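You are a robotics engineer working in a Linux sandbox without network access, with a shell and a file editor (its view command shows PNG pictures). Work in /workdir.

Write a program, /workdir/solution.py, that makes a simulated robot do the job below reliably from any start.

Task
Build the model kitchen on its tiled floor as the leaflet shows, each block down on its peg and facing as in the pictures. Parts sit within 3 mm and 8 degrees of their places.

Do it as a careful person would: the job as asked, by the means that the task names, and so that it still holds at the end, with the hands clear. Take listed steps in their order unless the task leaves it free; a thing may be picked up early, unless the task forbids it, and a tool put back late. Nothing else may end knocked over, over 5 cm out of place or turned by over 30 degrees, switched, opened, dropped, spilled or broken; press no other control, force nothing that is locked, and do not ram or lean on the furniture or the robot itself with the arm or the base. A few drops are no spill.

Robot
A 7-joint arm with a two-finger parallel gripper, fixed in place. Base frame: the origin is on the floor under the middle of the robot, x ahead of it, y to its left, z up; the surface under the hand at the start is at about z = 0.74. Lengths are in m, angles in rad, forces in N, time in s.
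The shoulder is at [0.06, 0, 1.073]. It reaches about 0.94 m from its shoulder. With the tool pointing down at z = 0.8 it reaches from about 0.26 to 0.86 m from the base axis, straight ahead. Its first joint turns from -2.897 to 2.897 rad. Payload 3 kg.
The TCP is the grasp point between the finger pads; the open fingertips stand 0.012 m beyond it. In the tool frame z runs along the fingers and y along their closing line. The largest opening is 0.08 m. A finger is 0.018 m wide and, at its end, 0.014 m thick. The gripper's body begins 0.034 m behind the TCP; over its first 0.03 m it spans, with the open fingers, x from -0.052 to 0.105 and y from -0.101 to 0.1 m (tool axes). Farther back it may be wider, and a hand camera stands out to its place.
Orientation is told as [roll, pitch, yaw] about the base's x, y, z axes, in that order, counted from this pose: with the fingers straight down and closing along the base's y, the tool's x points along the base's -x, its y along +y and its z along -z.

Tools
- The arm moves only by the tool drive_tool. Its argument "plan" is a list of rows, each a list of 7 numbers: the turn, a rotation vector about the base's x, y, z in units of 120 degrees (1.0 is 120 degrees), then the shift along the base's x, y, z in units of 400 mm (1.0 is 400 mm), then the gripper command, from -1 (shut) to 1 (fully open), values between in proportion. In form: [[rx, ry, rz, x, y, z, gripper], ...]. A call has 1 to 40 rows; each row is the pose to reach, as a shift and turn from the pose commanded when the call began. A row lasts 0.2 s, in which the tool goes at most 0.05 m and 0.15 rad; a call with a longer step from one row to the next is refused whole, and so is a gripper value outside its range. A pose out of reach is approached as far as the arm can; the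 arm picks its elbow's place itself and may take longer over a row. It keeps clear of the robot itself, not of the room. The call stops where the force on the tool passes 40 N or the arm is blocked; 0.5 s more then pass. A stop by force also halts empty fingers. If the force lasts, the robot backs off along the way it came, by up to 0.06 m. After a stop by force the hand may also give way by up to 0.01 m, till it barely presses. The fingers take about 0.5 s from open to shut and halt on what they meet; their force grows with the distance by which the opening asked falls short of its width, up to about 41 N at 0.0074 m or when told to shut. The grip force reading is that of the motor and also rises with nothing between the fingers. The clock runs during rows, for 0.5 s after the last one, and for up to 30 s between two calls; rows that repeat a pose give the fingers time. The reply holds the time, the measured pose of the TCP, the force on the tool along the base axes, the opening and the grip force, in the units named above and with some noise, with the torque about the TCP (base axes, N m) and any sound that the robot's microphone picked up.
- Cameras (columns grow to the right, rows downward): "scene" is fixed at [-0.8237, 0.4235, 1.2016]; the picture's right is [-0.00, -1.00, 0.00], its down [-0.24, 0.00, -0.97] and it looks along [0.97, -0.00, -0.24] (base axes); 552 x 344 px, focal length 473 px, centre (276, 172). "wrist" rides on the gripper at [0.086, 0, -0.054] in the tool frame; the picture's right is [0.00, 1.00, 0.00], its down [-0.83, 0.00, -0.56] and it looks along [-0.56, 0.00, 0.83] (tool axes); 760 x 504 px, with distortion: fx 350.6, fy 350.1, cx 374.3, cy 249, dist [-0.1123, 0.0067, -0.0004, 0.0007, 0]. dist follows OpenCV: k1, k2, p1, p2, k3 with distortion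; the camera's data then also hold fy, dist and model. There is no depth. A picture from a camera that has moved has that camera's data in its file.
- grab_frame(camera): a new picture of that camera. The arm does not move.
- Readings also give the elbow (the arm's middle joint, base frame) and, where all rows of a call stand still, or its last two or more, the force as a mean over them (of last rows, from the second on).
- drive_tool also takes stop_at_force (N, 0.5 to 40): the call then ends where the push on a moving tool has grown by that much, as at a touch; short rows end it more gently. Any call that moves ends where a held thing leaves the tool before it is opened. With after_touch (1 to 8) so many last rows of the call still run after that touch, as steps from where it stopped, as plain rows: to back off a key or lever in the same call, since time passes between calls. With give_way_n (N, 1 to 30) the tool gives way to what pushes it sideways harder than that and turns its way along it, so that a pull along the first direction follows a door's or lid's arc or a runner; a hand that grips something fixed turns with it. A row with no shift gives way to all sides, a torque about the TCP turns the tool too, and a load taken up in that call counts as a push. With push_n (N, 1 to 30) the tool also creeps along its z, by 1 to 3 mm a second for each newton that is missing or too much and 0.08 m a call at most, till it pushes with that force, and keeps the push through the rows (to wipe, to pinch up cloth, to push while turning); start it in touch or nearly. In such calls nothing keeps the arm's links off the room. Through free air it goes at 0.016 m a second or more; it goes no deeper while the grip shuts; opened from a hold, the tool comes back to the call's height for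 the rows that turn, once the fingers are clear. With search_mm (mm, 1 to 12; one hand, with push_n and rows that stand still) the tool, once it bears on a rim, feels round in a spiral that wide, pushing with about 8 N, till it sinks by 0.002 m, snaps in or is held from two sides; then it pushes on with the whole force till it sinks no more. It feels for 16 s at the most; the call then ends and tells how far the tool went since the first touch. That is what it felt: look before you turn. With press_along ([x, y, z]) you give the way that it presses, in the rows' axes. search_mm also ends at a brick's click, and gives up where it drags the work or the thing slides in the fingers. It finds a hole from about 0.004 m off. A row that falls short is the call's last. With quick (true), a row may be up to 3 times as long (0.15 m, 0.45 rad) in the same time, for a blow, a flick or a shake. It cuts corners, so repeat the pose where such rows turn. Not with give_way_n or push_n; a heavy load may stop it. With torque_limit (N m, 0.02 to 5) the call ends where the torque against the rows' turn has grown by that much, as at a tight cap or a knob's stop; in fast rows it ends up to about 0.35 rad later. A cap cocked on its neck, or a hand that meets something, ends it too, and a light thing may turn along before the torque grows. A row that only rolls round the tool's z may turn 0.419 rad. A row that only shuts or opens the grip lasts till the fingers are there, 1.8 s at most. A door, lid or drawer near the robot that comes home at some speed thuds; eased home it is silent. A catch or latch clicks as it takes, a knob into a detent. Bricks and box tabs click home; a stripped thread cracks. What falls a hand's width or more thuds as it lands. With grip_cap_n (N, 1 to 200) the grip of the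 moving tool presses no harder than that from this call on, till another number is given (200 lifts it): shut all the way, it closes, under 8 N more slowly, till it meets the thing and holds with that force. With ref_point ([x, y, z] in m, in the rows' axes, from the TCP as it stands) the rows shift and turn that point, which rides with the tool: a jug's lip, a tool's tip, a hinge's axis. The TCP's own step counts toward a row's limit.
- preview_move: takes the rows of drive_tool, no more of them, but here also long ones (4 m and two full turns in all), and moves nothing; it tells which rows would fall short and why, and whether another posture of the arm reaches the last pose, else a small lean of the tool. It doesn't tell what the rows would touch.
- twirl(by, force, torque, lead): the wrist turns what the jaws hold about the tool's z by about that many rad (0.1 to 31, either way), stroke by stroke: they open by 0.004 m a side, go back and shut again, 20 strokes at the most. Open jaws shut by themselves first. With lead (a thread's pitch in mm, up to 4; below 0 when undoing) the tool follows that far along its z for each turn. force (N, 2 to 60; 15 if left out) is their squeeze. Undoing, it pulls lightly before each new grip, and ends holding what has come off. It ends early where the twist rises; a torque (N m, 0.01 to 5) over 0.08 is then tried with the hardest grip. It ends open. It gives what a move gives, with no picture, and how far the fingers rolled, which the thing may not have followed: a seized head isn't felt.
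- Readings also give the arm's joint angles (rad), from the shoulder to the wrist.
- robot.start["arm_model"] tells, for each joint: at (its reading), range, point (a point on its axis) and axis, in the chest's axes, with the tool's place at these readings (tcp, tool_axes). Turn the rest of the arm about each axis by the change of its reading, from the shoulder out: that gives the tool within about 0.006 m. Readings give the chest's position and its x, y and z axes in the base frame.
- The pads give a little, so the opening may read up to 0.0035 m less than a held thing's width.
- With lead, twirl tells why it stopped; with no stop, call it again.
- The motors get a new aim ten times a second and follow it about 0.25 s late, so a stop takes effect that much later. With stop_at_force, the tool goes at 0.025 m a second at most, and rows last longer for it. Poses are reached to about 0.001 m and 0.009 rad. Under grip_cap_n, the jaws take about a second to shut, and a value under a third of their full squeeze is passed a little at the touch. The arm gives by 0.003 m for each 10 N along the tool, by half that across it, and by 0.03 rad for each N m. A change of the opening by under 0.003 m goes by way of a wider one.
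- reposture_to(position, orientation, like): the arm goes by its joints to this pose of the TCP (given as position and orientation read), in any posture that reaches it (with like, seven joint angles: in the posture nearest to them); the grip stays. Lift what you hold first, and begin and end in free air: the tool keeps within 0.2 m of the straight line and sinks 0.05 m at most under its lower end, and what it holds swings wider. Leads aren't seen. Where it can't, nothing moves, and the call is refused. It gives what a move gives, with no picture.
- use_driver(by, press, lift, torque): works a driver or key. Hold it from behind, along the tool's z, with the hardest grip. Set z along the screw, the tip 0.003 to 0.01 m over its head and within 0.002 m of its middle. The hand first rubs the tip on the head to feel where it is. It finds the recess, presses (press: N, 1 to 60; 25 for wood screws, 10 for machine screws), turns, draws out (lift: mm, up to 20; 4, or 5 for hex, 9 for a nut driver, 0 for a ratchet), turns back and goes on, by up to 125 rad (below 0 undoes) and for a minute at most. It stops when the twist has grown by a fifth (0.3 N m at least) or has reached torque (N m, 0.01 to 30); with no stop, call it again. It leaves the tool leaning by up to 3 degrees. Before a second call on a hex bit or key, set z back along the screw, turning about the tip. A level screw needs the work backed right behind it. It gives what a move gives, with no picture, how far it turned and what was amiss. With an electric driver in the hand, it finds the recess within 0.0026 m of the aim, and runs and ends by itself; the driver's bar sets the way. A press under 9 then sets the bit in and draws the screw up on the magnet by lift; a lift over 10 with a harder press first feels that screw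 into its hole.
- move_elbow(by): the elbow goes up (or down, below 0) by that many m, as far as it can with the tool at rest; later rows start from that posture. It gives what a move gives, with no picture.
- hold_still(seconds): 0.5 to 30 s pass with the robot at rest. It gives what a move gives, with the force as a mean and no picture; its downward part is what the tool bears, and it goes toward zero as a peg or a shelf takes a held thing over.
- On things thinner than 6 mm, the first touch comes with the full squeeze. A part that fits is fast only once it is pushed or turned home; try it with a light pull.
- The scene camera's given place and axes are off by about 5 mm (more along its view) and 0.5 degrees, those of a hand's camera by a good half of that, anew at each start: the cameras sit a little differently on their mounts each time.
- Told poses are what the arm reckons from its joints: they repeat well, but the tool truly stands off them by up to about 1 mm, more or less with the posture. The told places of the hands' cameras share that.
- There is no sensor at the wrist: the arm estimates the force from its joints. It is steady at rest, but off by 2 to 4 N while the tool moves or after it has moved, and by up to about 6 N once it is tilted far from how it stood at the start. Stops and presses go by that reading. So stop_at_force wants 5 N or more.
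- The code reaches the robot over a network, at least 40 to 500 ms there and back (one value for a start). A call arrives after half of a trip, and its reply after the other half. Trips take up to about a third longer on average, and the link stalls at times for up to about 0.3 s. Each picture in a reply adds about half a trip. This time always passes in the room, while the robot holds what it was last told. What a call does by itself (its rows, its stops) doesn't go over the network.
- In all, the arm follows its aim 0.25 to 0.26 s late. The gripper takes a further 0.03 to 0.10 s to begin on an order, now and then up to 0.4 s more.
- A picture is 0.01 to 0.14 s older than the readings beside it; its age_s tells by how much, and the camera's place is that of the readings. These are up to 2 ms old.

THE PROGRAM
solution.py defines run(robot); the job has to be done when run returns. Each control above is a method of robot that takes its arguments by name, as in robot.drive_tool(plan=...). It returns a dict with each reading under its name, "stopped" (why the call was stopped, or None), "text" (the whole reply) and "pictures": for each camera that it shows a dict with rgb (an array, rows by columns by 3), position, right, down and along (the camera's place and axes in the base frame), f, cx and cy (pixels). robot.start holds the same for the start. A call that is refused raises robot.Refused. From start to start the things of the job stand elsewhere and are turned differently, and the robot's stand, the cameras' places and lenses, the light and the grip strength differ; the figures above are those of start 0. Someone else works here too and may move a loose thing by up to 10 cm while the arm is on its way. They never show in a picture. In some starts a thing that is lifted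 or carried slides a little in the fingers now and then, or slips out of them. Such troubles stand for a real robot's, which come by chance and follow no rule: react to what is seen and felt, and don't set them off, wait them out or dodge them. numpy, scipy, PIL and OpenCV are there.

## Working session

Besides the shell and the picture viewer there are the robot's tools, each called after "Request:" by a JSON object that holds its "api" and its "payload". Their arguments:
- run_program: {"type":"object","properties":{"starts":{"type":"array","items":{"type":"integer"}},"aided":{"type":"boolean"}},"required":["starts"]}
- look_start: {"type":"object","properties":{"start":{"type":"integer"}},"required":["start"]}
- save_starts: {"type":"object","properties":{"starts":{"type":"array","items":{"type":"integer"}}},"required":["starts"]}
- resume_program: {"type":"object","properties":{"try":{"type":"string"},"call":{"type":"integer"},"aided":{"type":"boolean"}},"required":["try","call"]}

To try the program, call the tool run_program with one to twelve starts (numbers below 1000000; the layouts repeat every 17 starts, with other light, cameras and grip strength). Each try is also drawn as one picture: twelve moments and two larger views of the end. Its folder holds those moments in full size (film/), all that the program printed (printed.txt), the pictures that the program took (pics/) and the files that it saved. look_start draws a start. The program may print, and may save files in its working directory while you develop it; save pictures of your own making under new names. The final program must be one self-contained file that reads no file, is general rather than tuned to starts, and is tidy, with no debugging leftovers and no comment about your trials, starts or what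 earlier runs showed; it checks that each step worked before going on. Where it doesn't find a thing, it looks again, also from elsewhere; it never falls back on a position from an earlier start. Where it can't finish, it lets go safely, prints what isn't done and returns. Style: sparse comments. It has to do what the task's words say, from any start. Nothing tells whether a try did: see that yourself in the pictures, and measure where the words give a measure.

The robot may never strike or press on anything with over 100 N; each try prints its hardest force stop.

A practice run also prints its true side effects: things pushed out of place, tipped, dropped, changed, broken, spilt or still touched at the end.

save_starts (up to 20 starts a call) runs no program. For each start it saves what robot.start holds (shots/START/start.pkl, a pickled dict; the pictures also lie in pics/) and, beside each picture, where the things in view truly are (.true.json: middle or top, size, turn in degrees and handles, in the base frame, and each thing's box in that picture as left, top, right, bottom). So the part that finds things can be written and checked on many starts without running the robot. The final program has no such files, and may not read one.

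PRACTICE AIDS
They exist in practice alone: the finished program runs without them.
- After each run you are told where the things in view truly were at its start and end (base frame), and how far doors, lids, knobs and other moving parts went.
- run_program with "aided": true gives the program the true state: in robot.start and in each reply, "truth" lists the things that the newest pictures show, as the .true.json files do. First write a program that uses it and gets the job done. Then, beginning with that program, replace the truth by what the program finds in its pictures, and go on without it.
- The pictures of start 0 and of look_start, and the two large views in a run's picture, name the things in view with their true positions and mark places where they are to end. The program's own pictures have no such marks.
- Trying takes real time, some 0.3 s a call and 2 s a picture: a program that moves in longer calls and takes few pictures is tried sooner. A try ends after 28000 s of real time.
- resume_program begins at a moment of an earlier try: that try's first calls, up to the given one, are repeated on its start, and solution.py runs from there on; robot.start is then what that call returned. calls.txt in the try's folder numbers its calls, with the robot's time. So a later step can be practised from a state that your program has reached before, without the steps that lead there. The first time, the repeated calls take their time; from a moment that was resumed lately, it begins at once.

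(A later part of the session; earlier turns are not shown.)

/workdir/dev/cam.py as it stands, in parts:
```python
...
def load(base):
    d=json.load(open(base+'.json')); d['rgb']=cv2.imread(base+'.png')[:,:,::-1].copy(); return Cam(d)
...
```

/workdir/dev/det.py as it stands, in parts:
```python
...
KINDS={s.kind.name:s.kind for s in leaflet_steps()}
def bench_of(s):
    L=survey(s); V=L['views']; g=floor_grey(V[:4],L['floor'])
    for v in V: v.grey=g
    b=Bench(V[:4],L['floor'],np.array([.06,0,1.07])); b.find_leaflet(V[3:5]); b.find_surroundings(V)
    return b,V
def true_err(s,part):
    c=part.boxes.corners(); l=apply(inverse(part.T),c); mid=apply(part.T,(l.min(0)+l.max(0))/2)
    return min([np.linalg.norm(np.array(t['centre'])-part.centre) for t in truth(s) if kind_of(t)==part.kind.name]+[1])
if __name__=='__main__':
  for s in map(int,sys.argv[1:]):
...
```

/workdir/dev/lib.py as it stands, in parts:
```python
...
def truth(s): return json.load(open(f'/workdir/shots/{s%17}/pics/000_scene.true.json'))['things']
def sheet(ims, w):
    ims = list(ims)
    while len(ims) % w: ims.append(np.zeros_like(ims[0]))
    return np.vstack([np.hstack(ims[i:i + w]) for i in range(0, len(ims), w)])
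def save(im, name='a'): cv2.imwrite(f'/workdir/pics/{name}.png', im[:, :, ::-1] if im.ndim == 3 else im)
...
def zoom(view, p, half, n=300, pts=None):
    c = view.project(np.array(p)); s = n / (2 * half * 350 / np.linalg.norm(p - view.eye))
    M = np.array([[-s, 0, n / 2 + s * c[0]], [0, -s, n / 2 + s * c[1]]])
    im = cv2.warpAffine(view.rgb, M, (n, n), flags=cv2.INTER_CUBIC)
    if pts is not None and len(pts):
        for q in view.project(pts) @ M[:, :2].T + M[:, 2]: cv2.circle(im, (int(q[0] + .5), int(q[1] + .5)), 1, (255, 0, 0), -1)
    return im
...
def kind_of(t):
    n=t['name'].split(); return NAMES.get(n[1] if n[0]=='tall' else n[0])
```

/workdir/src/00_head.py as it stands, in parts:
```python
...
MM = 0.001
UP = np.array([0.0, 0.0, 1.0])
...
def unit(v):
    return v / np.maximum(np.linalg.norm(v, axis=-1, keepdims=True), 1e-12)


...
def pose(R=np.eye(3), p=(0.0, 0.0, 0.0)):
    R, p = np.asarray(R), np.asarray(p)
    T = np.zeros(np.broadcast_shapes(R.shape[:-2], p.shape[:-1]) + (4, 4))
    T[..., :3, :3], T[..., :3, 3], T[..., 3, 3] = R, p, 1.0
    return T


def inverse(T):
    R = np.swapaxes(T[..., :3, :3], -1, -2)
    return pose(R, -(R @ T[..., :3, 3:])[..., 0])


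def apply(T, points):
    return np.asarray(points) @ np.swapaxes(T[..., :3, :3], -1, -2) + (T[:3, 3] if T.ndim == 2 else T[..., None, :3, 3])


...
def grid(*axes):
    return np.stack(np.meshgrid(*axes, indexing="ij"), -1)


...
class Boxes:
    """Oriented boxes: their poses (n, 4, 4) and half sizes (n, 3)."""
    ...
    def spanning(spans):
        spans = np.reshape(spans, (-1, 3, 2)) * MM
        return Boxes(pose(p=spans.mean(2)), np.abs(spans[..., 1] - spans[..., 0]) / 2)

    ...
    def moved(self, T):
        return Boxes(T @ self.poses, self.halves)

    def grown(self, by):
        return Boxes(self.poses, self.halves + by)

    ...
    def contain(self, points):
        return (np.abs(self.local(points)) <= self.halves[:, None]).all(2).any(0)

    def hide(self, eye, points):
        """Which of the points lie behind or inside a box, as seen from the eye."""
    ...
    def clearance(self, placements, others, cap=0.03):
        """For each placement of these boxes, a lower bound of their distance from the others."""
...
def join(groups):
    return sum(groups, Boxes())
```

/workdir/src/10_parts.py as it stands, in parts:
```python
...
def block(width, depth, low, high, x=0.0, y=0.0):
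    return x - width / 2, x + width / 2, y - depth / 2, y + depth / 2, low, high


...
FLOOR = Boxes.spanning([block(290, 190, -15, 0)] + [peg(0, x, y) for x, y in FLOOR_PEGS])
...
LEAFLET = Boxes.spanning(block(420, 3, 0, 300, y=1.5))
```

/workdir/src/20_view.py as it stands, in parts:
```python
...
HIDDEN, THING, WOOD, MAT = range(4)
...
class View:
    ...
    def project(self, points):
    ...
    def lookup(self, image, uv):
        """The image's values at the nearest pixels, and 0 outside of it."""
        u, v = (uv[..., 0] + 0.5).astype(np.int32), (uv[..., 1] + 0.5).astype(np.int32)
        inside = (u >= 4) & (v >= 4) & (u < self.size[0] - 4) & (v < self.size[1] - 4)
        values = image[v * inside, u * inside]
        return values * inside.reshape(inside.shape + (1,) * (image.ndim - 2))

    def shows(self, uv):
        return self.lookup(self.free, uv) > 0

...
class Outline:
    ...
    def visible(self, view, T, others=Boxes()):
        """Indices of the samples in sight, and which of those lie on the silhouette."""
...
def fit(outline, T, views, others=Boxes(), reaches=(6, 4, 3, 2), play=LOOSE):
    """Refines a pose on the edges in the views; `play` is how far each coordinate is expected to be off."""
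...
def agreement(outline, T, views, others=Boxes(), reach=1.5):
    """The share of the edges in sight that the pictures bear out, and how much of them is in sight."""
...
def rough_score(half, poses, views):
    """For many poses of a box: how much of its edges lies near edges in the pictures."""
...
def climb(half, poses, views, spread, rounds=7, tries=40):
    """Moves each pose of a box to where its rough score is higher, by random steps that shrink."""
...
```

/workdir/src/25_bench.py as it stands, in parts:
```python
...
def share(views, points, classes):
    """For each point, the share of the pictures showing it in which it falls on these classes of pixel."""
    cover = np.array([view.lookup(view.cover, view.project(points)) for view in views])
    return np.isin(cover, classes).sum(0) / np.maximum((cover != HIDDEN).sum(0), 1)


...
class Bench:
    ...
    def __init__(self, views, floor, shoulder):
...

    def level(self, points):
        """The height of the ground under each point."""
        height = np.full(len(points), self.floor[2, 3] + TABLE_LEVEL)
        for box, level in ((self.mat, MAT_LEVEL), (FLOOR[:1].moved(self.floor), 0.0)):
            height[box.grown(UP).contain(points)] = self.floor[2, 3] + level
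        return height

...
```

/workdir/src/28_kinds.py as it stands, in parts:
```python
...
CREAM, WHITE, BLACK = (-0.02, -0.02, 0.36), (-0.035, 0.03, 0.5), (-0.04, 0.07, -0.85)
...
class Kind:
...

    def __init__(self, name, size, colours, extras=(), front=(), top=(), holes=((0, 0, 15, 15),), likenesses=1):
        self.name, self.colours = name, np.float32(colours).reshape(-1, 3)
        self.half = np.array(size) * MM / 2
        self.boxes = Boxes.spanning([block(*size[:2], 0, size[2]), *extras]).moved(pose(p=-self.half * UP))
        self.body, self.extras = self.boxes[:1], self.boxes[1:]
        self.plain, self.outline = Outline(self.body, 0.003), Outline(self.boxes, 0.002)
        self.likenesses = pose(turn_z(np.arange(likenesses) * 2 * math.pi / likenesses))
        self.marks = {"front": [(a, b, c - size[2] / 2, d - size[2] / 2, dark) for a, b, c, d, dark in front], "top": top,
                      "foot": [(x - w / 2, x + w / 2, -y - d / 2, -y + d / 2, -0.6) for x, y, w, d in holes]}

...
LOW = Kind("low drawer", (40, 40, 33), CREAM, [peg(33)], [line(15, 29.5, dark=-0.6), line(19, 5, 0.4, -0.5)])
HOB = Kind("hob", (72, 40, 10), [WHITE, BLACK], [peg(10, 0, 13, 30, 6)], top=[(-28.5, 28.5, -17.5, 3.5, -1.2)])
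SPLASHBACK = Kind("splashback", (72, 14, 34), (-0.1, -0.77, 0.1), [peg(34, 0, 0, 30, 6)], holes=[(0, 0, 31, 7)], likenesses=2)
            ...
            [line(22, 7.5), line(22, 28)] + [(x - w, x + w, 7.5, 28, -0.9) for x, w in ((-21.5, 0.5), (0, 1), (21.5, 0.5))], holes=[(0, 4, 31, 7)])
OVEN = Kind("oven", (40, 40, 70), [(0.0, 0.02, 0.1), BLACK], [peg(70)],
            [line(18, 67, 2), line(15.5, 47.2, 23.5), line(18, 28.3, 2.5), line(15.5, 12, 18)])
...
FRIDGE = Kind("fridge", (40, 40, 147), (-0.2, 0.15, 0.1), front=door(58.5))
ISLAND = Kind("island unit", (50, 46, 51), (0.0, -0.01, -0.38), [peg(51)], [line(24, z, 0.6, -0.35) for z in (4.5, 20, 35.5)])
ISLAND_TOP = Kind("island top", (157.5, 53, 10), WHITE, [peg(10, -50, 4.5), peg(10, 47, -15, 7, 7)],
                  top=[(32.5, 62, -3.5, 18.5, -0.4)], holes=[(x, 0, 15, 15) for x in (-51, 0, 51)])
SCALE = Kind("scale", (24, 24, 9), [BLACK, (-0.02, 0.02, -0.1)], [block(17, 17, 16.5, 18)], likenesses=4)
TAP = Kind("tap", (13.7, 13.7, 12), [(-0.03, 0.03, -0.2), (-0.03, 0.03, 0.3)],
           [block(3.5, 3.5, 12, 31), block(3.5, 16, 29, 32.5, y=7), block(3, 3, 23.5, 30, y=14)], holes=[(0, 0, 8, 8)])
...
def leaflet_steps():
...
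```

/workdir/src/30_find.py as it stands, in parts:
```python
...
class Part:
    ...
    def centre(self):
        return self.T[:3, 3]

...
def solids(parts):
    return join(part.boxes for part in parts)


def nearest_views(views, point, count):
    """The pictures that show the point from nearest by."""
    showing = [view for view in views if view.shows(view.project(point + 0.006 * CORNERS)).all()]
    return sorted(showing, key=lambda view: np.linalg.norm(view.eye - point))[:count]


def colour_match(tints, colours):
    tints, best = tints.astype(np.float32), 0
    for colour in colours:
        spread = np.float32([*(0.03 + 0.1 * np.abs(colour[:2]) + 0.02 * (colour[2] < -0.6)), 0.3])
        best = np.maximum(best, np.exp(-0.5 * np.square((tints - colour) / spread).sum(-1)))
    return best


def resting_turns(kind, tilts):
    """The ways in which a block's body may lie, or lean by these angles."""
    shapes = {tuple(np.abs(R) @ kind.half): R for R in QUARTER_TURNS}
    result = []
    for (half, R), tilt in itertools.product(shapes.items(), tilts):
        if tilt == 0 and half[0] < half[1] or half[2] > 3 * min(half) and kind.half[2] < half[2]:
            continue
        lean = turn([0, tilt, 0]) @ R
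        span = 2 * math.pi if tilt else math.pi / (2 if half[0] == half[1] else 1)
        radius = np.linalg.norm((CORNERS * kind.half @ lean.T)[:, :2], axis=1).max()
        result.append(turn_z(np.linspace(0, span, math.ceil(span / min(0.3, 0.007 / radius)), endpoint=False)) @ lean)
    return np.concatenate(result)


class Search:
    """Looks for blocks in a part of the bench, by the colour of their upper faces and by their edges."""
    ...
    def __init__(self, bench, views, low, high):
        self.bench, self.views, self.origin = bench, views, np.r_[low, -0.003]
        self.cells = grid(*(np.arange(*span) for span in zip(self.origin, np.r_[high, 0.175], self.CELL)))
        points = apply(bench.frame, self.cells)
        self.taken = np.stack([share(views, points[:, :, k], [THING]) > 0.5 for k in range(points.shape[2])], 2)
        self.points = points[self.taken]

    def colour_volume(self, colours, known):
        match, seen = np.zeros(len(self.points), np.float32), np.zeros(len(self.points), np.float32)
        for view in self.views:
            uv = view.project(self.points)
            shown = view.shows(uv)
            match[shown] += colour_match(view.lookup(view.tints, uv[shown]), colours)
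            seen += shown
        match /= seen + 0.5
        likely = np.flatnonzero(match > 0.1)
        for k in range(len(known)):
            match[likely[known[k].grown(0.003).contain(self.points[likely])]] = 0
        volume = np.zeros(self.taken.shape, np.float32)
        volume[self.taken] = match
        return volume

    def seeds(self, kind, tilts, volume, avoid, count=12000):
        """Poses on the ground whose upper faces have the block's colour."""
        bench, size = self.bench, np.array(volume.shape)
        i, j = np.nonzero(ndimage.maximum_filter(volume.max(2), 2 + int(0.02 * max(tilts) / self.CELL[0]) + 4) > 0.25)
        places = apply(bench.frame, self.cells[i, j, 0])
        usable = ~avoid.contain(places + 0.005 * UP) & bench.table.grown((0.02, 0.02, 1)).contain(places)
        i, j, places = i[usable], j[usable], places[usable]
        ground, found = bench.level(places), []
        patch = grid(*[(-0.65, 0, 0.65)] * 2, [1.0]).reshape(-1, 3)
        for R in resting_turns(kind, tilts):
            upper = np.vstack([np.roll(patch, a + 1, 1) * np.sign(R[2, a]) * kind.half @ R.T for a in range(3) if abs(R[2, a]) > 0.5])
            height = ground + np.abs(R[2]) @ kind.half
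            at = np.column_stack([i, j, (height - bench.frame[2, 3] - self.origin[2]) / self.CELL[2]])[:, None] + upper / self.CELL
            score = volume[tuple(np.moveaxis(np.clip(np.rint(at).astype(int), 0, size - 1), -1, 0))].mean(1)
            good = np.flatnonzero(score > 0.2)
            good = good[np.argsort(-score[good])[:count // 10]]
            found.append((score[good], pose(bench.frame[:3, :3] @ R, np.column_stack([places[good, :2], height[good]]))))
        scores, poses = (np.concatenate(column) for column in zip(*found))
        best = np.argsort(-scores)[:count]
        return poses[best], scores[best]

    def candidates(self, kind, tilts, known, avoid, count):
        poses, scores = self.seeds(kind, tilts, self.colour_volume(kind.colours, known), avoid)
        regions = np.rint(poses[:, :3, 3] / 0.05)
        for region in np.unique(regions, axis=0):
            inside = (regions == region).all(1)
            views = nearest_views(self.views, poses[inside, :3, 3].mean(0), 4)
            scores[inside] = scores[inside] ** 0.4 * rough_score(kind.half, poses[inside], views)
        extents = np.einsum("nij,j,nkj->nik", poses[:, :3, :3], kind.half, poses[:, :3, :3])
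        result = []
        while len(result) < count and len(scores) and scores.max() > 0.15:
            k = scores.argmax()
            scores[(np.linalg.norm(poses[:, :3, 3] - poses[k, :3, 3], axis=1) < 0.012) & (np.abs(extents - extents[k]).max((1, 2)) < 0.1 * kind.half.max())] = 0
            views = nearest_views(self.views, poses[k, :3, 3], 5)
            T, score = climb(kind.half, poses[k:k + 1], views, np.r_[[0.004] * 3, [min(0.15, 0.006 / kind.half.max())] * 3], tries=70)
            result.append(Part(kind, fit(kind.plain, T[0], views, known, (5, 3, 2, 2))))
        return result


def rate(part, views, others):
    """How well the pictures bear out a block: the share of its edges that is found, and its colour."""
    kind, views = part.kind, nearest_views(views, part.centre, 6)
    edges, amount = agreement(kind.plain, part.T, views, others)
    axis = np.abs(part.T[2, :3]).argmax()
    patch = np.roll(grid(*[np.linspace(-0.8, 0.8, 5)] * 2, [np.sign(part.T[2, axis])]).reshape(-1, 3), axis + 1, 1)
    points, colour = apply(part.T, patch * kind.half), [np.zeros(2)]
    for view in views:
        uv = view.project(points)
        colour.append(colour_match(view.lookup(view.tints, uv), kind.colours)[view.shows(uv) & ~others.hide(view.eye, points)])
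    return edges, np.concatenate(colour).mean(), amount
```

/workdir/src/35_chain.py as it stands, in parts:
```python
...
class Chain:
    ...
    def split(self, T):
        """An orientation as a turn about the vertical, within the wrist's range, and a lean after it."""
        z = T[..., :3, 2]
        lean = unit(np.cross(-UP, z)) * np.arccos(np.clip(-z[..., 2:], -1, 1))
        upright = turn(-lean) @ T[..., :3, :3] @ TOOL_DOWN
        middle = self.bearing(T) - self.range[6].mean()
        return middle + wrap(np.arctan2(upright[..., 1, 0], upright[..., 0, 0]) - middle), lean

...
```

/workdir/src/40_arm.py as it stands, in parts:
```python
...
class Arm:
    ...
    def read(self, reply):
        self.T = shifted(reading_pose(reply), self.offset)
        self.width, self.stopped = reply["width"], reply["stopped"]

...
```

```bash
cd /workdir; python3 - <<'E'
s=open('src/28_kinds.py').read()
s=s.replace('def __init__(self, name, size, colours,','def __init__(self, name, size, colour,').replace('self.name, self.colours = name, np.float32(colours).reshape(-1, 3)','self.name, self.colour = name, np.float32(colour)')
s=s.replace('[WHITE, BLACK]','WHITE').replace('[(0.0, 0.02, 0.1), BLACK]','(0.0, 0.02, 0.05)').replace('[BLACK, (-0.02, 0.02, -0.1)]','(-0.04, 0.05, -1.0)').replace('[(-0.03, 0.03, -0.2), (-0.03, 0.03, 0.3)]','(-0.02, 0.02, -0.1)').replace('(0.0, -0.01, -0.38)','(0.0, -0.01, -0.45)')
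open('src/28_kinds.py','w').write(s)
s=open('src/30_find.py').read()
i=s.index('def colour_match'); j=s.index('def resting_turns')
s=s[:i]+'''def colour_match(tints, colour, upward=1.0):
    """How like a colour the tints are; faces that look sideways are darker and take on the ground's hue."""
    aside = 1 - upward
    spread = np.float32([*(0.03 + 0.1 * np.abs(colour[:2]) + 0.02 * (colour[2] < -0.4) + 0.08 * aside), 0.3 + 0.1 * aside])
    return np.exp(-0.5 * np.square((tints - colour + np.float32([0, 0.05, 0.55]) * aside) / spread).sum(-1))


def face_points(half, axis, sign, steps):
    return np.roll(grid(steps, steps, [sign]).reshape(-1, 3), axis + 1, 1) * half


'''+s[j:]
s=s.replace('def colour_volume(self, colours, known)','def colour_volume(self, colour, known)').replace('uv[shown]), colours)','uv[shown]), colour)').replace('kind.colours','kind.colour')
s=s.replace('''        patch = grid(*[(-0.65, 0, 0.65)] * 2, [1.0]).reshape(-1, 3)
''','').replace('np.roll(patch, a + 1, 1) * np.sign(R[2, a]) * kind.half @ R.T','face_points(kind.half, a, np.sign(R[2, a]), (-0.7, 0, 0.7)) @ R.T')
i=s.index('    def candidates')
s=s[:i]+'''    def candidates(self, kind, tilts, known, avoid, count):
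        poses, scores = self.seeds(kind, tilts, self.colour_volume(kind.colour, known), avoid)
        regions = np.rint(poses[:, :3, 3] / 0.05)
        for region in np.unique(regions, axis=0):
            inside = (regions == region).all(1)
            views = nearest_views(self.views, poses[inside, :3, 3].mean(0), 5)
            scores[inside] = scores[inside] ** 0.4 * rough_score(kind.half, poses[inside], views)
        extents = np.einsum("nij,j,nkj->nik", poses[:, :3, :3], kind.half, poses[:, :3, :3])
        for _ in range(count):
            if not (scores > 0.1).any():
                return
            k = scores.argmax()
            alike = np.abs(extents - extents[k]).max((1, 2)) < 0.1 * kind.half.max()
            scores[alike & (np.linalg.norm(poses[:, :3, 3] - poses[k, :3, 3], axis=1) < 0.012)] = 0
            views = nearest_views(self.views, poses[k, :3, 3], 5)
            T = climb(kind.half, poses[k:k + 1], views, np.r_[[0.004] * 3, [min(0.15, 0.006 / kind.half.max())] * 3], tries=70)[0][0]
            part = Part(kind, fit(kind.plain, T, views, known, (5, 3, 2, 2)))
            rating = rate(part, self.views, known)
            scores[kind.body.moved(part.T).contain(poses[:, :3, 3])] *= 0.85 if rating < 0.65 else 0.6
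            yield rating, part

    def find(self, kinds, known, avoid):
        """Finds as many as it can of the kinds (which may repeat): first the plain cases, then the hard ones."""
        found, kinds = [], list(kinds)
        for tilts, least in (((0,), 0.66), ((0,), 0.58), ((0, 0.3, 0.6, 0.9), 0.5)):
            others = known + solids(found)
            pool = [pair for kind in dict.fromkeys(kinds) for pair in self.candidates(kind, tilts, others, avoid, 8 + 4 * kinds.count(kind))]
            for rating, part in sorted(pool, key=lambda pair: -pair[0] - 2 * pair[1].kind.half.sum()):
                others = known + solids(found)
                if (rating > least - 0.12 and part.kind in kinds and self.rests(part, others, avoid)
                        and rate(part, self.views, others) > least):
                    found.append(part)
                    kinds.remove(part.kind)
        return found

    def rests(self, part, others, avoid):
        """Whether a block may be where it seems to be: not in the ground or in another one, nor in the air."""
        corners = part.kind.body.moved(part.T).corners()
        gap = (corners[:, 2] - self.bench.level(corners)).min()
        return -0.008 < gap < 0.015 and part.kind.body.clearance(part.T[None], others)[0] > -0.005 and not avoid.contain(part.centre[None])[0]


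def rate(part, views, others):
    """How well the pictures bear out a block: the share of its edges that is found, less if its colour is wrong."""
    kind, views = part.kind, nearest_views(views, part.centre, 6)
    match = total = 1e-6
    for axis, sign, view in itertools.product(range(3), (-1, 1), views):
        normal = sign * part.T[:3, axis]
        weight = unit(view.eye - part.centre - normal * kind.half[axis]) @ normal / kind.half[axis]
        if weight > 0:
            points = apply(part.T, face_points(kind.half, axis, sign, np.linspace(-0.8, 0.8, 4)))
            uv = view.project(points)
            uv = uv[view.shows(uv) & ~others.hide(view.eye, points)]
            match += weight * colour_match(view.lookup(view.tints, uv), kind.colour, float(normal[2])).sum()
            total += weight * len(uv)
    part.colour = match / total
    return agreement(kind.plain, part.T, views, others)[0] * min(1.0, match / total / 0.35) ** 0.5 + 0.1 * (match / total - 0.5)
'''
open('src/30_find.py','w').write(s)
s=open('src/25_bench.py').read()
s=s.replace('''    def level(self''','''    def out_of_bounds(self):
        """Where no block is looked for: in the trays and behind the leaflet's foot."""
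        x, y, _ = apply(inverse(self.frame) @ self.leaflet.poses[0], -LEAFLET.halves[0] * UP) / MM
        return self.trays + Boxes.spanning(block(400, 400, -50, 40, x, y + 205)).moved(self.frame)

    def level(self''')
open('src/25_bench.py','w').write(s)
s=open('dev/det.py').read()
s=s[:s.index("if __name__")]+'''def draw(v,parts):
    im=v.rgb.copy()
    for p in parts:
        for q in v.project(apply(p.T,p.kind.outline.points[p.kind.outline.visible(v,p.T)[0]])): cv2.circle(im,(int(q[0]+.5),int(q[1]+.5)),0,(255,0,0),-1)
    return im
if __name__=='__main__':
  for s in map(int,sys.argv[1:]):
    t0=time.time(); b,V=bench_of(s)
    S=Search(b,V,(-.72,-.24),(.78,.42))
    kinds=[x.kind for x in leaflet_steps() if x.kind not in (TAP,SCALE)]
    F=S.find(kinds,b.leaflet,b.out_of_bounds()+FLOOR[:1].grown(.01*UP).moved(b.floor))
    for p in F: kinds.remove(p.kind)
    print(s,f'{time.time()-t0:.0f}s trays',len(b.trays),'missing',[k.name for k in kinds],' '.join(f'{p.kind.name[:3]}{rate(p,V,solids([q for q in F if q is not p]))*100:.0f}/{p.colour*100:.0f}'+('!' if true_err(s,p)>.01 and p.kind is not ISLAND_TOP else '') for p in F),flush=True)
    pickle.dump([(p.kind.name,p.T) for p in F],open(f'/tmp/det{s}.pkl','wb'))
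'''
open('dev/det.py','w').write(s)
E
(python3 dev/det.py 17 19 21 23 25 27 29 31 33 > /tmp/o1 2>&1 &  python3 dev/det.py 18 20 22 24 26 28 30 32 >/tmp/o2 2>&1; wait); sort /tmp/o1 /tmp/o2
```

```text
Still running in the background as job /tmp/bash_jobs.1000/f3edf226022f (pid 3317).
```

```bash
cat /tmp/bash_jobs.1000/f3edf226022f/rc 2>/dev/null; ps aux | grep det.py | head; sort /tmp/o1 /tmp/o2
```

```text
0
agent     3448  0.0  0.0   4320  2628 ?        S    10:16   0:00 grep det.py
17 77s trays 2 missing ['island unit'] lar33/47! isl82/86 fri80/65 lar78/63 wid80/69 cup83/76 low82/65 cof78/43 isl78/61 cup78/69 spl77/42 low77/60 isl72/58! ove72/57 hoo74/65 hob70/43
18 73s trays 2 missing ['island unit', 'island unit'] lar84/64 isl83/64 cup90/71 cof85/52 fri77/68 wid83/66 lar77/60 ove80/58 cup83/74 spl83/38 low77/65 hob82/37 hoo72/66 low70/63 isl56/50
19 40s trays 2 missing [] fri78/65 lar75/65 wid81/80 isl74/76 cup83/72 lar71/66 cof79/47 spl81/37 cup76/71 isl77/63! hoo72/64 ove70/62 hob71/40 isl67/53 isl72/60 low69/62 low69/68
20 66s trays 2 missing ['hood'] isl82/82 cof87/58 lar79/66 cup86/72 lar76/68 wid79/75 fri73/63 cup82/73 isl77/48 low80/58 isl76/58 ove75/58 spl78/35 low80/64 isl73/52! hob74/39
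21 111s trays 2 missing ['island unit'] fri81/72 isl81/78 cof85/42 wid82/73 lar78/62 isl82/59 cup84/71 cup83/73 isl79/61! spl81/56 low78/58 low79/60 hob75/46 hoo72/61 ove64/49 lar85/76
22 87s trays 2 missing ['island unit', 'island unit'] lar78/66 isl77/78 wid81/73 fri75/69 cof78/44 cup79/77 hob78/41 isl74/60 spl77/42 ove72/58 cup76/81 hoo71/59 low80/67 low77/68 lar65/61
23 74s trays 2 missing ['island unit'] isl81/72 fri82/59 lar76/68 lar73/71 wid79/72 low84/62 cof79/38 spl77/39 isl74/58 cup83/74 isl74/65! ove72/60 low80/64 hob72/42 hoo70/51 cup61/73
24 73s trays 2 missing ['island unit', 'island unit', 'island unit'] lar86/69 cof87/46 lar79/69 wid85/72 isl78/39 fri83/63 cup85/75 low86/61 ove82/75 cup84/68 spl80/44 low86/61 hob77/33 hoo74/61
25 87s trays 2 missing ['coffee machine', 'island unit'] isl79/66 fri70/66 lar69/68 low76/59 low76/57 cup75/70 wid70/69 cup73/72 ove71/67 spl73/59 hob69/40 isl70/63! lar66/59 isl67/59 hoo64/66
26 46s trays 2 missing [] lar78/66 isl77/74 wid81/71 fri74/69 lar69/61 cof78/48 cup79/72 cup77/72 low76/62 spl73/57 isl75/62 low77/58 isl73/53! hob70/39 ove68/55 hoo68/60 isl67/59
27 70s trays 2 missing ['island unit'] lar32/37! lar81/70 isl80/78 wid83/75 cof84/46 fri74/59 low83/61 cup82/73 spl81/40 hob78/48 ove75/55 low78/61 cup76/77 isl74/57! isl71/57 hoo60/72!
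28 82s trays 2 missing ['island unit', 'island unit', 'island unit'] fri88/67 cof87/54 cup87/74 low86/62 hob85/38 wid79/67 isl74/81 lar72/59 spl81/35 hoo78/62 ove74/51 cup75/65 low74/58 lar82/71
29 80s trays 2 missing ['island unit'] isl81/70 lar78/70 spl87/35 isl82/57! cup84/72 wid81/69 cof81/44 fri80/67 cup82/73 lar72/67 isl77/62 ove76/57 low79/62 low83/64 hob76/33 hoo61/70
30 94s trays 2 missing ['island unit'] isl78/79 cup81/78 cof76/33 wid72/71 low78/62 isl72/58 spl74/38 hoo76/62 hob73/50 low71/62 isl67/61! fri64/65 lar63/72 lar58/70 ove66/45 cup61/67
31 75s trays 2 missing ['island unit'] fri88/81 isl81/79 lar79/69 wid85/75 lar75/71 spl86/38 cof83/39 cup83/72 ove80/58 isl78/63 hob81/36 low81/61 cup78/65 hoo75/62 isl76/58 low77/65
32 84s trays 2 missing ['cupboard', 'island unit', 'island unit'] lar82/65 isl79/79 fri77/66 lar77/67 cup82/70 cof79/42 wid78/69 low79/61 spl80/37 isl79/60! hob75/39 low75/79! ove70/51 hoo73/62
33 66s trays 2 missing ['island unit'] fri86/57 lar81/67 isl82/70 cof86/46 lar78/69 hoo83/80 wid75/74 cup81/73 cup78/73 low79/62 spl76/41 low77/62 isl75/58! hob77/41 ove70/55 isl78/59
```

```bash
cd /workdir; cat > /tmp/p.py <<'E'
exec(open('dev/det.py').read().split("if __name__")[0])
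ims=[]
for s in (24,28):
    b,V=bench_of(s); S=Search(b,V,(-.72,-.24),(.78,.42))
    vol=S.colour_volume(ISLAND.colour,b.leaflet)
    P,sc=S.seeds(ISLAND,(0,),vol,b.out_of_bounds()+FLOOR[:1].grown(.01*UP).moved(b.floor)); print(len(sc),sc.min(),sc.max())
    im=cv2.applyColorMap(np.uint8(vol[:,:,8]*255),cv2.COLORMAP_TURBO)[...,::-1].copy()
    ims.append(cv2.resize(im.transpose(1,0,2)[::-1],None,fx=2.5,fy=2.5,interpolation=cv2.INTER_NEAREST))
    for p in apply(inverse(b.frame),P[:,:3,3]): im[int(round((p[0]+.72)/.004)),int(round((p[1]+.24)/.004))]=255
    for t in truth(s):
        if kind_of(t)=='island unit':
            p=apply(inverse(b.frame),t['centre']); cv2.circle(im,(int((p[1]+.24)/.004),int((p[0]+.72)/.004)),10,(255,0,255))
    ims.append(cv2.resize(im.transpose(1,0,2)[::-1],None,fx=2.5,fy=2.5,interpolation=cv2.INTER_NEAREST))
save(sheet(ims,2))
E
python3 /tmp/p.py
```

```text
12000 0.6227881 0.7433572
12000 0.59733313 0.6903065
```

View /workdir/pics/a.png

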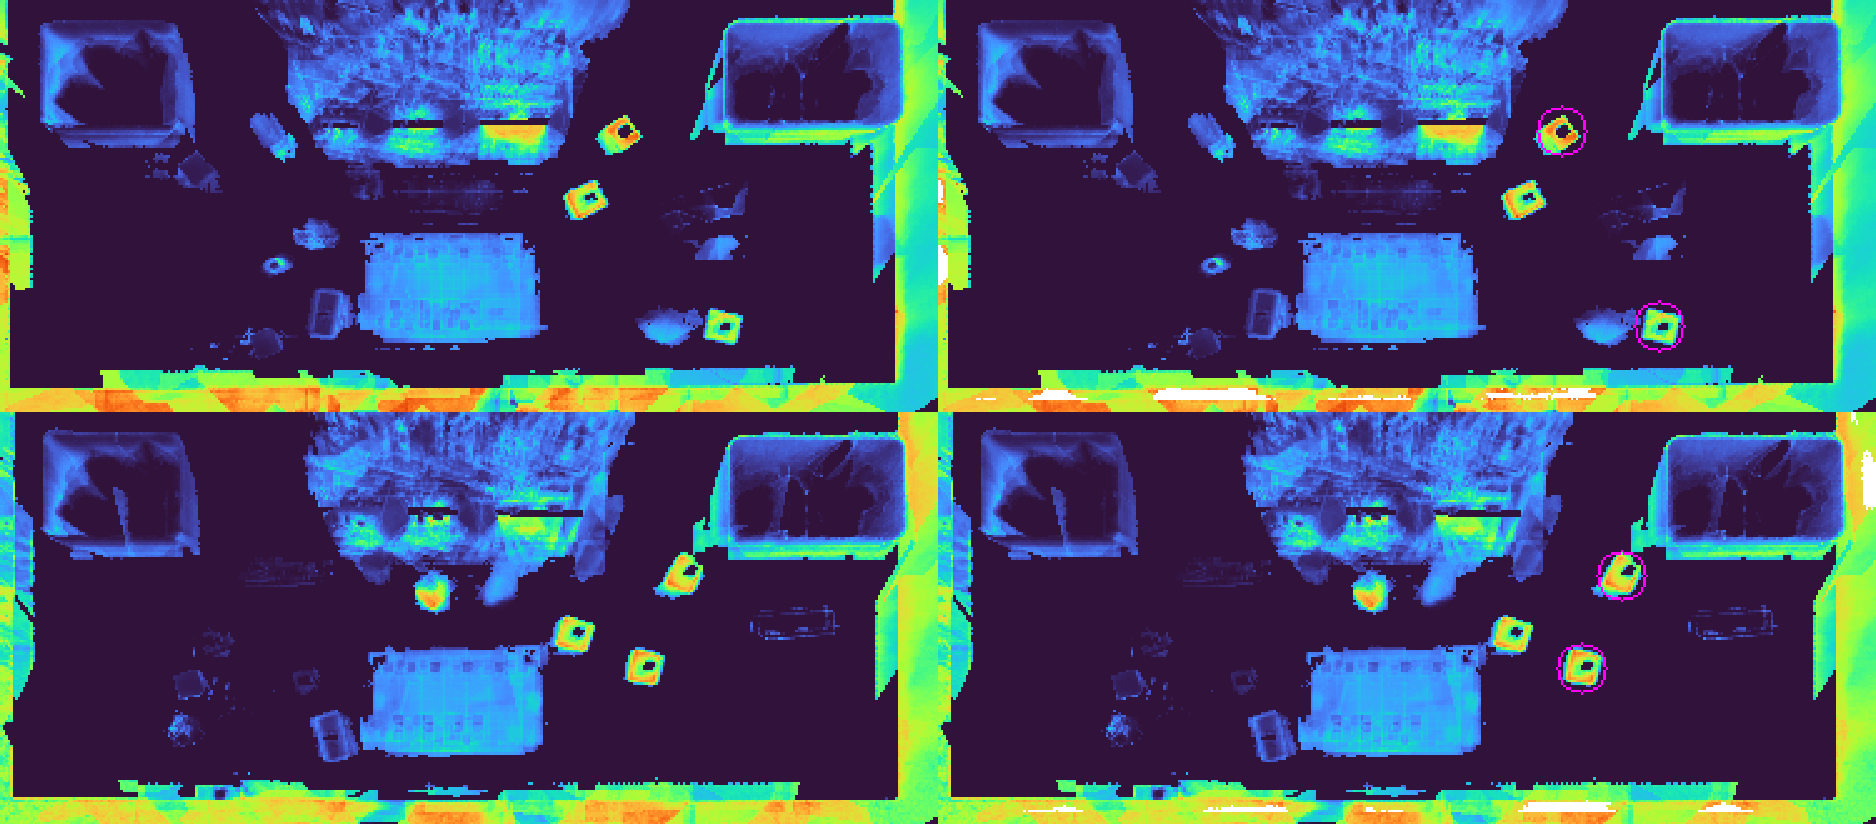

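```bash
cd /workdir; python3 - <<'E'
s=open('src/30_find.py').read()
i=s.index('    def seeds'); j=s.index('    def candidates')
s=s[:i]+'''    def seeds(self, kind, tilts, volume, avoid, count=5000):
        """Poses on the ground whose upper faces have the block's colour, unlike what is round them."""
        bench, size = self.bench, np.array(volume.shape)
        i, j = np.nonzero(ndimage.maximum_filter(volume.max(2), 5 + int(0.02 * max(tilts) / self.CELL[0])) > 0.25)
        places = apply(bench.frame, self.cells[i, j, 0])
        usable = ~avoid.contain(places + 0.005 * UP) & bench.table.grown((0.005, 0.005, 1)).contain(places)
        i, j, places = i[usable], j[usable], places[usable]
        ground, found = bench.level(places), []

        def match(cells, offsets):
            at = np.clip(np.rint(cells[:, None] + offsets / self.CELL).astype(int), 0, size - 1)
            return volume[at[..., 0], at[..., 1], at[..., 2]].mean(1)

        for R in resting_turns(kind, tilts):
            axis = np.abs(R[2]).argmax()
            face = face_points(1.0, axis, np.sign(R[2, axis]), (-1, 0, 1))
            spread = face * (np.arange(3) != axis)
            height = ground + np.abs(R[2]) @ kind.half
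            cells = np.column_stack([i, j, (height - bench.frame[2, 3] - self.origin[2]) / self.CELL[2]])
            inner = match(cells, (face - 0.3 * spread) * kind.half @ R.T)
            good = np.flatnonzero(inner > 0.15)
            score = inner[good] - 0.7 * match(cells[good], (face * kind.half + 0.008 * spread)[spread.any(1)] @ R.T)
            best = np.argsort(-score)[:count // 10]
            found.append((score[best], pose(bench.frame[:3, :3] @ R, np.column_stack([places[good[best], :2], height[good[best]]]))))
        scores, poses = (np.concatenate(column) for column in zip(*found))
        best = np.argsort(-scores)[:count]
        return poses[best], np.maximum(scores[best], 0.02)

'''+s[j:]
s=s.replace('''        self.taken = np.stack([share(views, points[:, :, k], [THING]) > 0.5 for k in range(points.shape[2])], 2)
        self.points = points[self.taken]
''','''        self.taken = np.stack([share(views, points[:, :, k], [THING]) > 0.5 for k in range(points.shape[2])], 2)
        self.taken &= ndimage.binary_dilation(self.taken[:, :, :4].any(2), iterations=12)[..., None]
        self.points = points[self.taken]
        pixels = [(view, view.project(self.points)) for view in views]
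        self.tints = [(np.flatnonzero(view.shows(uv)), view.lookup(view.tints, uv[view.shows(uv)])) for view, uv in pixels]
''')
s=s.replace('''        for view in self.views:
            uv = view.project(self.points)
            shown = view.shows(uv)
            match[shown] += colour_match(view.lookup(view.tints, uv[shown]), colour)
            seen += shown
''','''        for shown, tints in self.tints:
            match[shown] += colour_match(tints, colour)
            seen[shown] += 1
''')
s=s.replace('scores[inside] ** 0.4','scores[inside] ** 0.3')
s=s.replace('''    return agreement(kind.plain, part.T, views, others)[0] * min''','''    edges, amount = agreement(kind.plain, part.T, views, others)
    return edges * min(1.0, amount / len(kind.plain.points) * 1.5) * min''')
open('src/30_find.py','w').write(s)
s=open('src/25_bench.py').read()
s=s.replace('block(400, 400, -50, 40, x, y + 205)','block(420, 400, -50, 20, x, y + 205)')
open('src/25_bench.py','w').write(s)
s=open('src/30_find.py').read()
s=s.replace('not avoid.contain(part.centre[None])[0]','not avoid.grown(UP).contain(part.centre[None])[0]')
open('src/30_find.py','w').write(s)
E
cat > dev/all.sh <<'E'
#!/bin/bash
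cd /workdir; (python3 $1 17 19 21 23 25 27 29 31 33 > /tmp/o1 2>&1 &  python3 $1 18 20 22 24 26 28 30 32 >/tmp/o2 2>&1; wait); sort -s -n -k1,1 /tmp/o1 /tmp/o2
E
chmod +x dev/all.sh; timeout 570 dev/all.sh dev/det.py
```

```text
17 21s trays 2 missing [] isl82/86 fri80/65 lar78/63 wid80/69 cup83/76 lar77/64 low82/65 cof78/43 isl78/61 cup78/69 spl77/42 low77/60 isl72/58! ove72/57 hoo74/65 hob72/41 isl68/57
18 20s trays 2 missing [] lar84/64 isl83/64 cup90/71 cof85/52 fri77/68 wid83/66 lar77/60 ove80/58 cup83/74 spl83/38 low77/65 isl78/59 hob82/37 isl77/60! hoo72/66 low70/63 isl79/59
19 19s trays 2 missing [] fri78/65 lar75/65 wid81/80 isl74/76 cup83/72 lar71/66 cof79/47 spl81/37 cup76/71 isl71/53 isl77/63! hoo72/64 ove70/62 hob71/40 isl72/60 low69/62 low69/68
20 26s trays 2 missing ['hood'] isl82/82 cof87/58 lar79/66 cup86/72 lar76/68 wid79/75 fri73/63 cup82/73 isl77/48 low80/58 isl76/58 ove75/58 spl78/35 low80/64 isl73/52! hob74/39
21 27s trays 2 missing [] fri81/72 isl81/78 cof85/42 wid82/73 lar84/63 isl82/59 cup84/71 cup83/73 isl79/61! spl81/56 low78/58 low79/60 hob75/46 hoo72/61 ove68/49 isl71/59 lar85/76
22 21s trays 2 missing [] lar78/66 isl77/78 wid81/73 fri75/69 cof78/44 cup79/77 isl82/60 hob78/41 isl74/60 lar67/62 spl77/42 ove72/58 cup76/81 hoo71/59 low80/67 low77/68 isl74/64!
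23 18s trays 2 missing [] isl81/72 fri82/59 lar76/68 lar73/71 wid79/72 low84/62 cof79/38 spl77/39 isl74/51 isl74/58 cup83/74 isl74/65! ove72/60 low80/64 cup72/76 hob72/44 hoo70/51
24 22s trays 2 missing [] lar86/69 isl88/56 cof87/46 lar79/69 wid85/72 isl78/39 fri83/63 cup85/75 low86/61 ove82/75 cup84/68 isl79/54! spl80/44 low86/61 hob77/33 hoo74/61 isl77/57
25 29s trays 2 missing ['coffee machine'] isl79/66 fri70/66 lar69/68 low76/59 low76/57 cup75/70 wid70/69 cup73/72 ove71/67 spl73/59 hob69/40 isl70/63! lar66/59 isl70/58 isl67/58 hoo64/66
26 27s trays 2 missing [] lar78/66 isl77/74 wid81/71 fri74/69 lar69/61 cof78/48 cup79/72 cup77/72 low76/62 isl75/62 spl73/58 low77/58 isl73/53! hob70/39 ove68/55 isl71/58 hoo68/60
27 34s trays 2 missing ['larder'] lar81/70 isl80/78 wid83/75 cof84/46 fri74/59 low83/61 cup82/73 spl81/40 isl77/57! hob78/48 ove75/55 low78/61 cup76/77 isl71/57 isl72/59 hoo64/68
28 22s trays 2 missing [] fri88/67 lar83/71 cof87/54 cup87/74 low86/62 isl75/81 hob85/38 wid79/67 lar72/59 isl79/47 spl81/35 isl75/45! isl75/51 hoo78/62 ove74/51 cup75/65 low74/58
29 35s trays 2 missing ['island unit'] isl81/70 lar78/70 spl87/35 isl82/57! cup84/72 wid81/69 cof81/44 fri80/67 cup82/73 lar72/67 ove77/56 isl77/62 low79/62 hob75/33 low83/64 hoo61/70
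30 24s trays 2 missing [] isl78/79 cup81/78 cof76/33 wid72/71 isl77/56 low78/62 isl72/58 spl74/38 hoo76/62 hob73/50 low71/62 isl67/61! fri64/65 lar63/72 lar59/70 ove66/45 cup61/66
31 23s trays 2 missing [] fri88/81 isl81/79 lar79/69 wid85/75 lar75/71 spl86/38 cof83/39 cup83/72 ove80/58 isl78/63 isl81/57! hob81/36 low81/61 cup78/65 hoo75/62 isl76/58 low77/65
32 28s trays 2 missing ['cupboard'] lar82/65 isl79/79 fri81/69 lar77/67 isl82/61 cup82/70 cof79/42 wid78/69 low79/61 spl80/37 isl77/60 isl79/60! hob75/39 low75/79! ove70/51 hoo73/62
33 22s trays 2 missing [] fri86/57 lar81/67 isl82/70 cof86/46 lar78/69 hoo83/80 wid75/74 cup81/73 cup78/73 low79/62 spl76/41 ove71/55 low77/62 isl75/58! hob76/41 isl68/48 isl78/59
```

```bash
cd /workdir; cat > /tmp/p.py <<'E'
exec(open('dev/det.py').read().split("if __name__")[0])
ims=[]
for s in (20,25,27,29,32):
    b,V=bench_of(s); F=[Part(KINDS[n],T) for n,T in pickle.load(open(f'/tmp/det{s}.pkl','rb'))]
    for t in truth(s)[1:]:
        c=np.array(t['centre'])
        if min([np.linalg.norm(p.centre-c) for p in F if p.kind.name==kind_of(t)]+[1])>.01:
            print(s,t, apply(inverse(b.frame),c))
            vs=nearest_views(V,c,6)
            row=[zoom(v,c,.08,260,np.vstack([apply(p.T,p.kind.outline.points[p.kind.outline.visible(v,p.T)[0]][::2]) for p in F])) for v in vs]
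            ims+=row+[np.zeros_like(row[0])]*(6-len(row))
save(sheet(ims,6))
E
python3 /tmp/p.py
```

```text
20 {'name': 'cooker hood block', 'centre': [0.173, 0.693, 0.751], 'size': [0.058, 0.022, 0.05], 'yaw': 64.0, 'tilt': 90, 'foot_top_z': [0.74, 0.762], 'box': [131, 267, 168, 294]} [-0.4815  0.1252  0.0015]
25 {'name': 'coffee machine block', 'centre': [0.198, 0.775, 0.778], 'size': [0.04, 0.04, 0.076], 'yaw': -108.0, 'tilt': 0, 'foot_top_z': [0.74, 0.816], 'box': [85, 210, 119, 247]} [-0.4761  0.1488  0.0281]
27 {'name': 'tall larder block', 'centre': [0.78, 0.38, 0.813], 'size': [0.04, 0.04, 0.147], 'yaw': -42.0, 'tilt': 32, 'foot_top_z': [0.74, 0.886], 'box': [338, 126, 380, 191]} [0.166  0.2325 0.0631]
29 {'name': 'island unit block', 'centre': [0.745, 0.296, 0.768], 'size': [0.05, 0.046, 0.057], 'yaw': 21.0, 'tilt': 0, 'foot_top_z': [0.74, 0.797], 'box': [298, 132, 306, 152]} [0.2993 0.1998 0.0175]
32 {'name': 'low drawer block', 'centre': [0.112, 0.467, 0.766], 'size': [0.04, 0.04, 0.039], 'yaw': -9.0, 'tilt': 14, 'foot_top_z': [0.74, 0.791], 'box': [312, 220, 344, 247]} [-0.2156 -0.1792  0.015 ]
32 {'name': 'top cupboard block', 'centre': [0.092, 0.806, 0.762], 'size': [0.04, 0.04, 0.044], 'yaw': -52.0, 'tilt': 0, 'foot_top_z': [0.74, 0.784], 'box': [141, 282, 182, 328]} [-0.4694  0.0463  0.011 ]
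```

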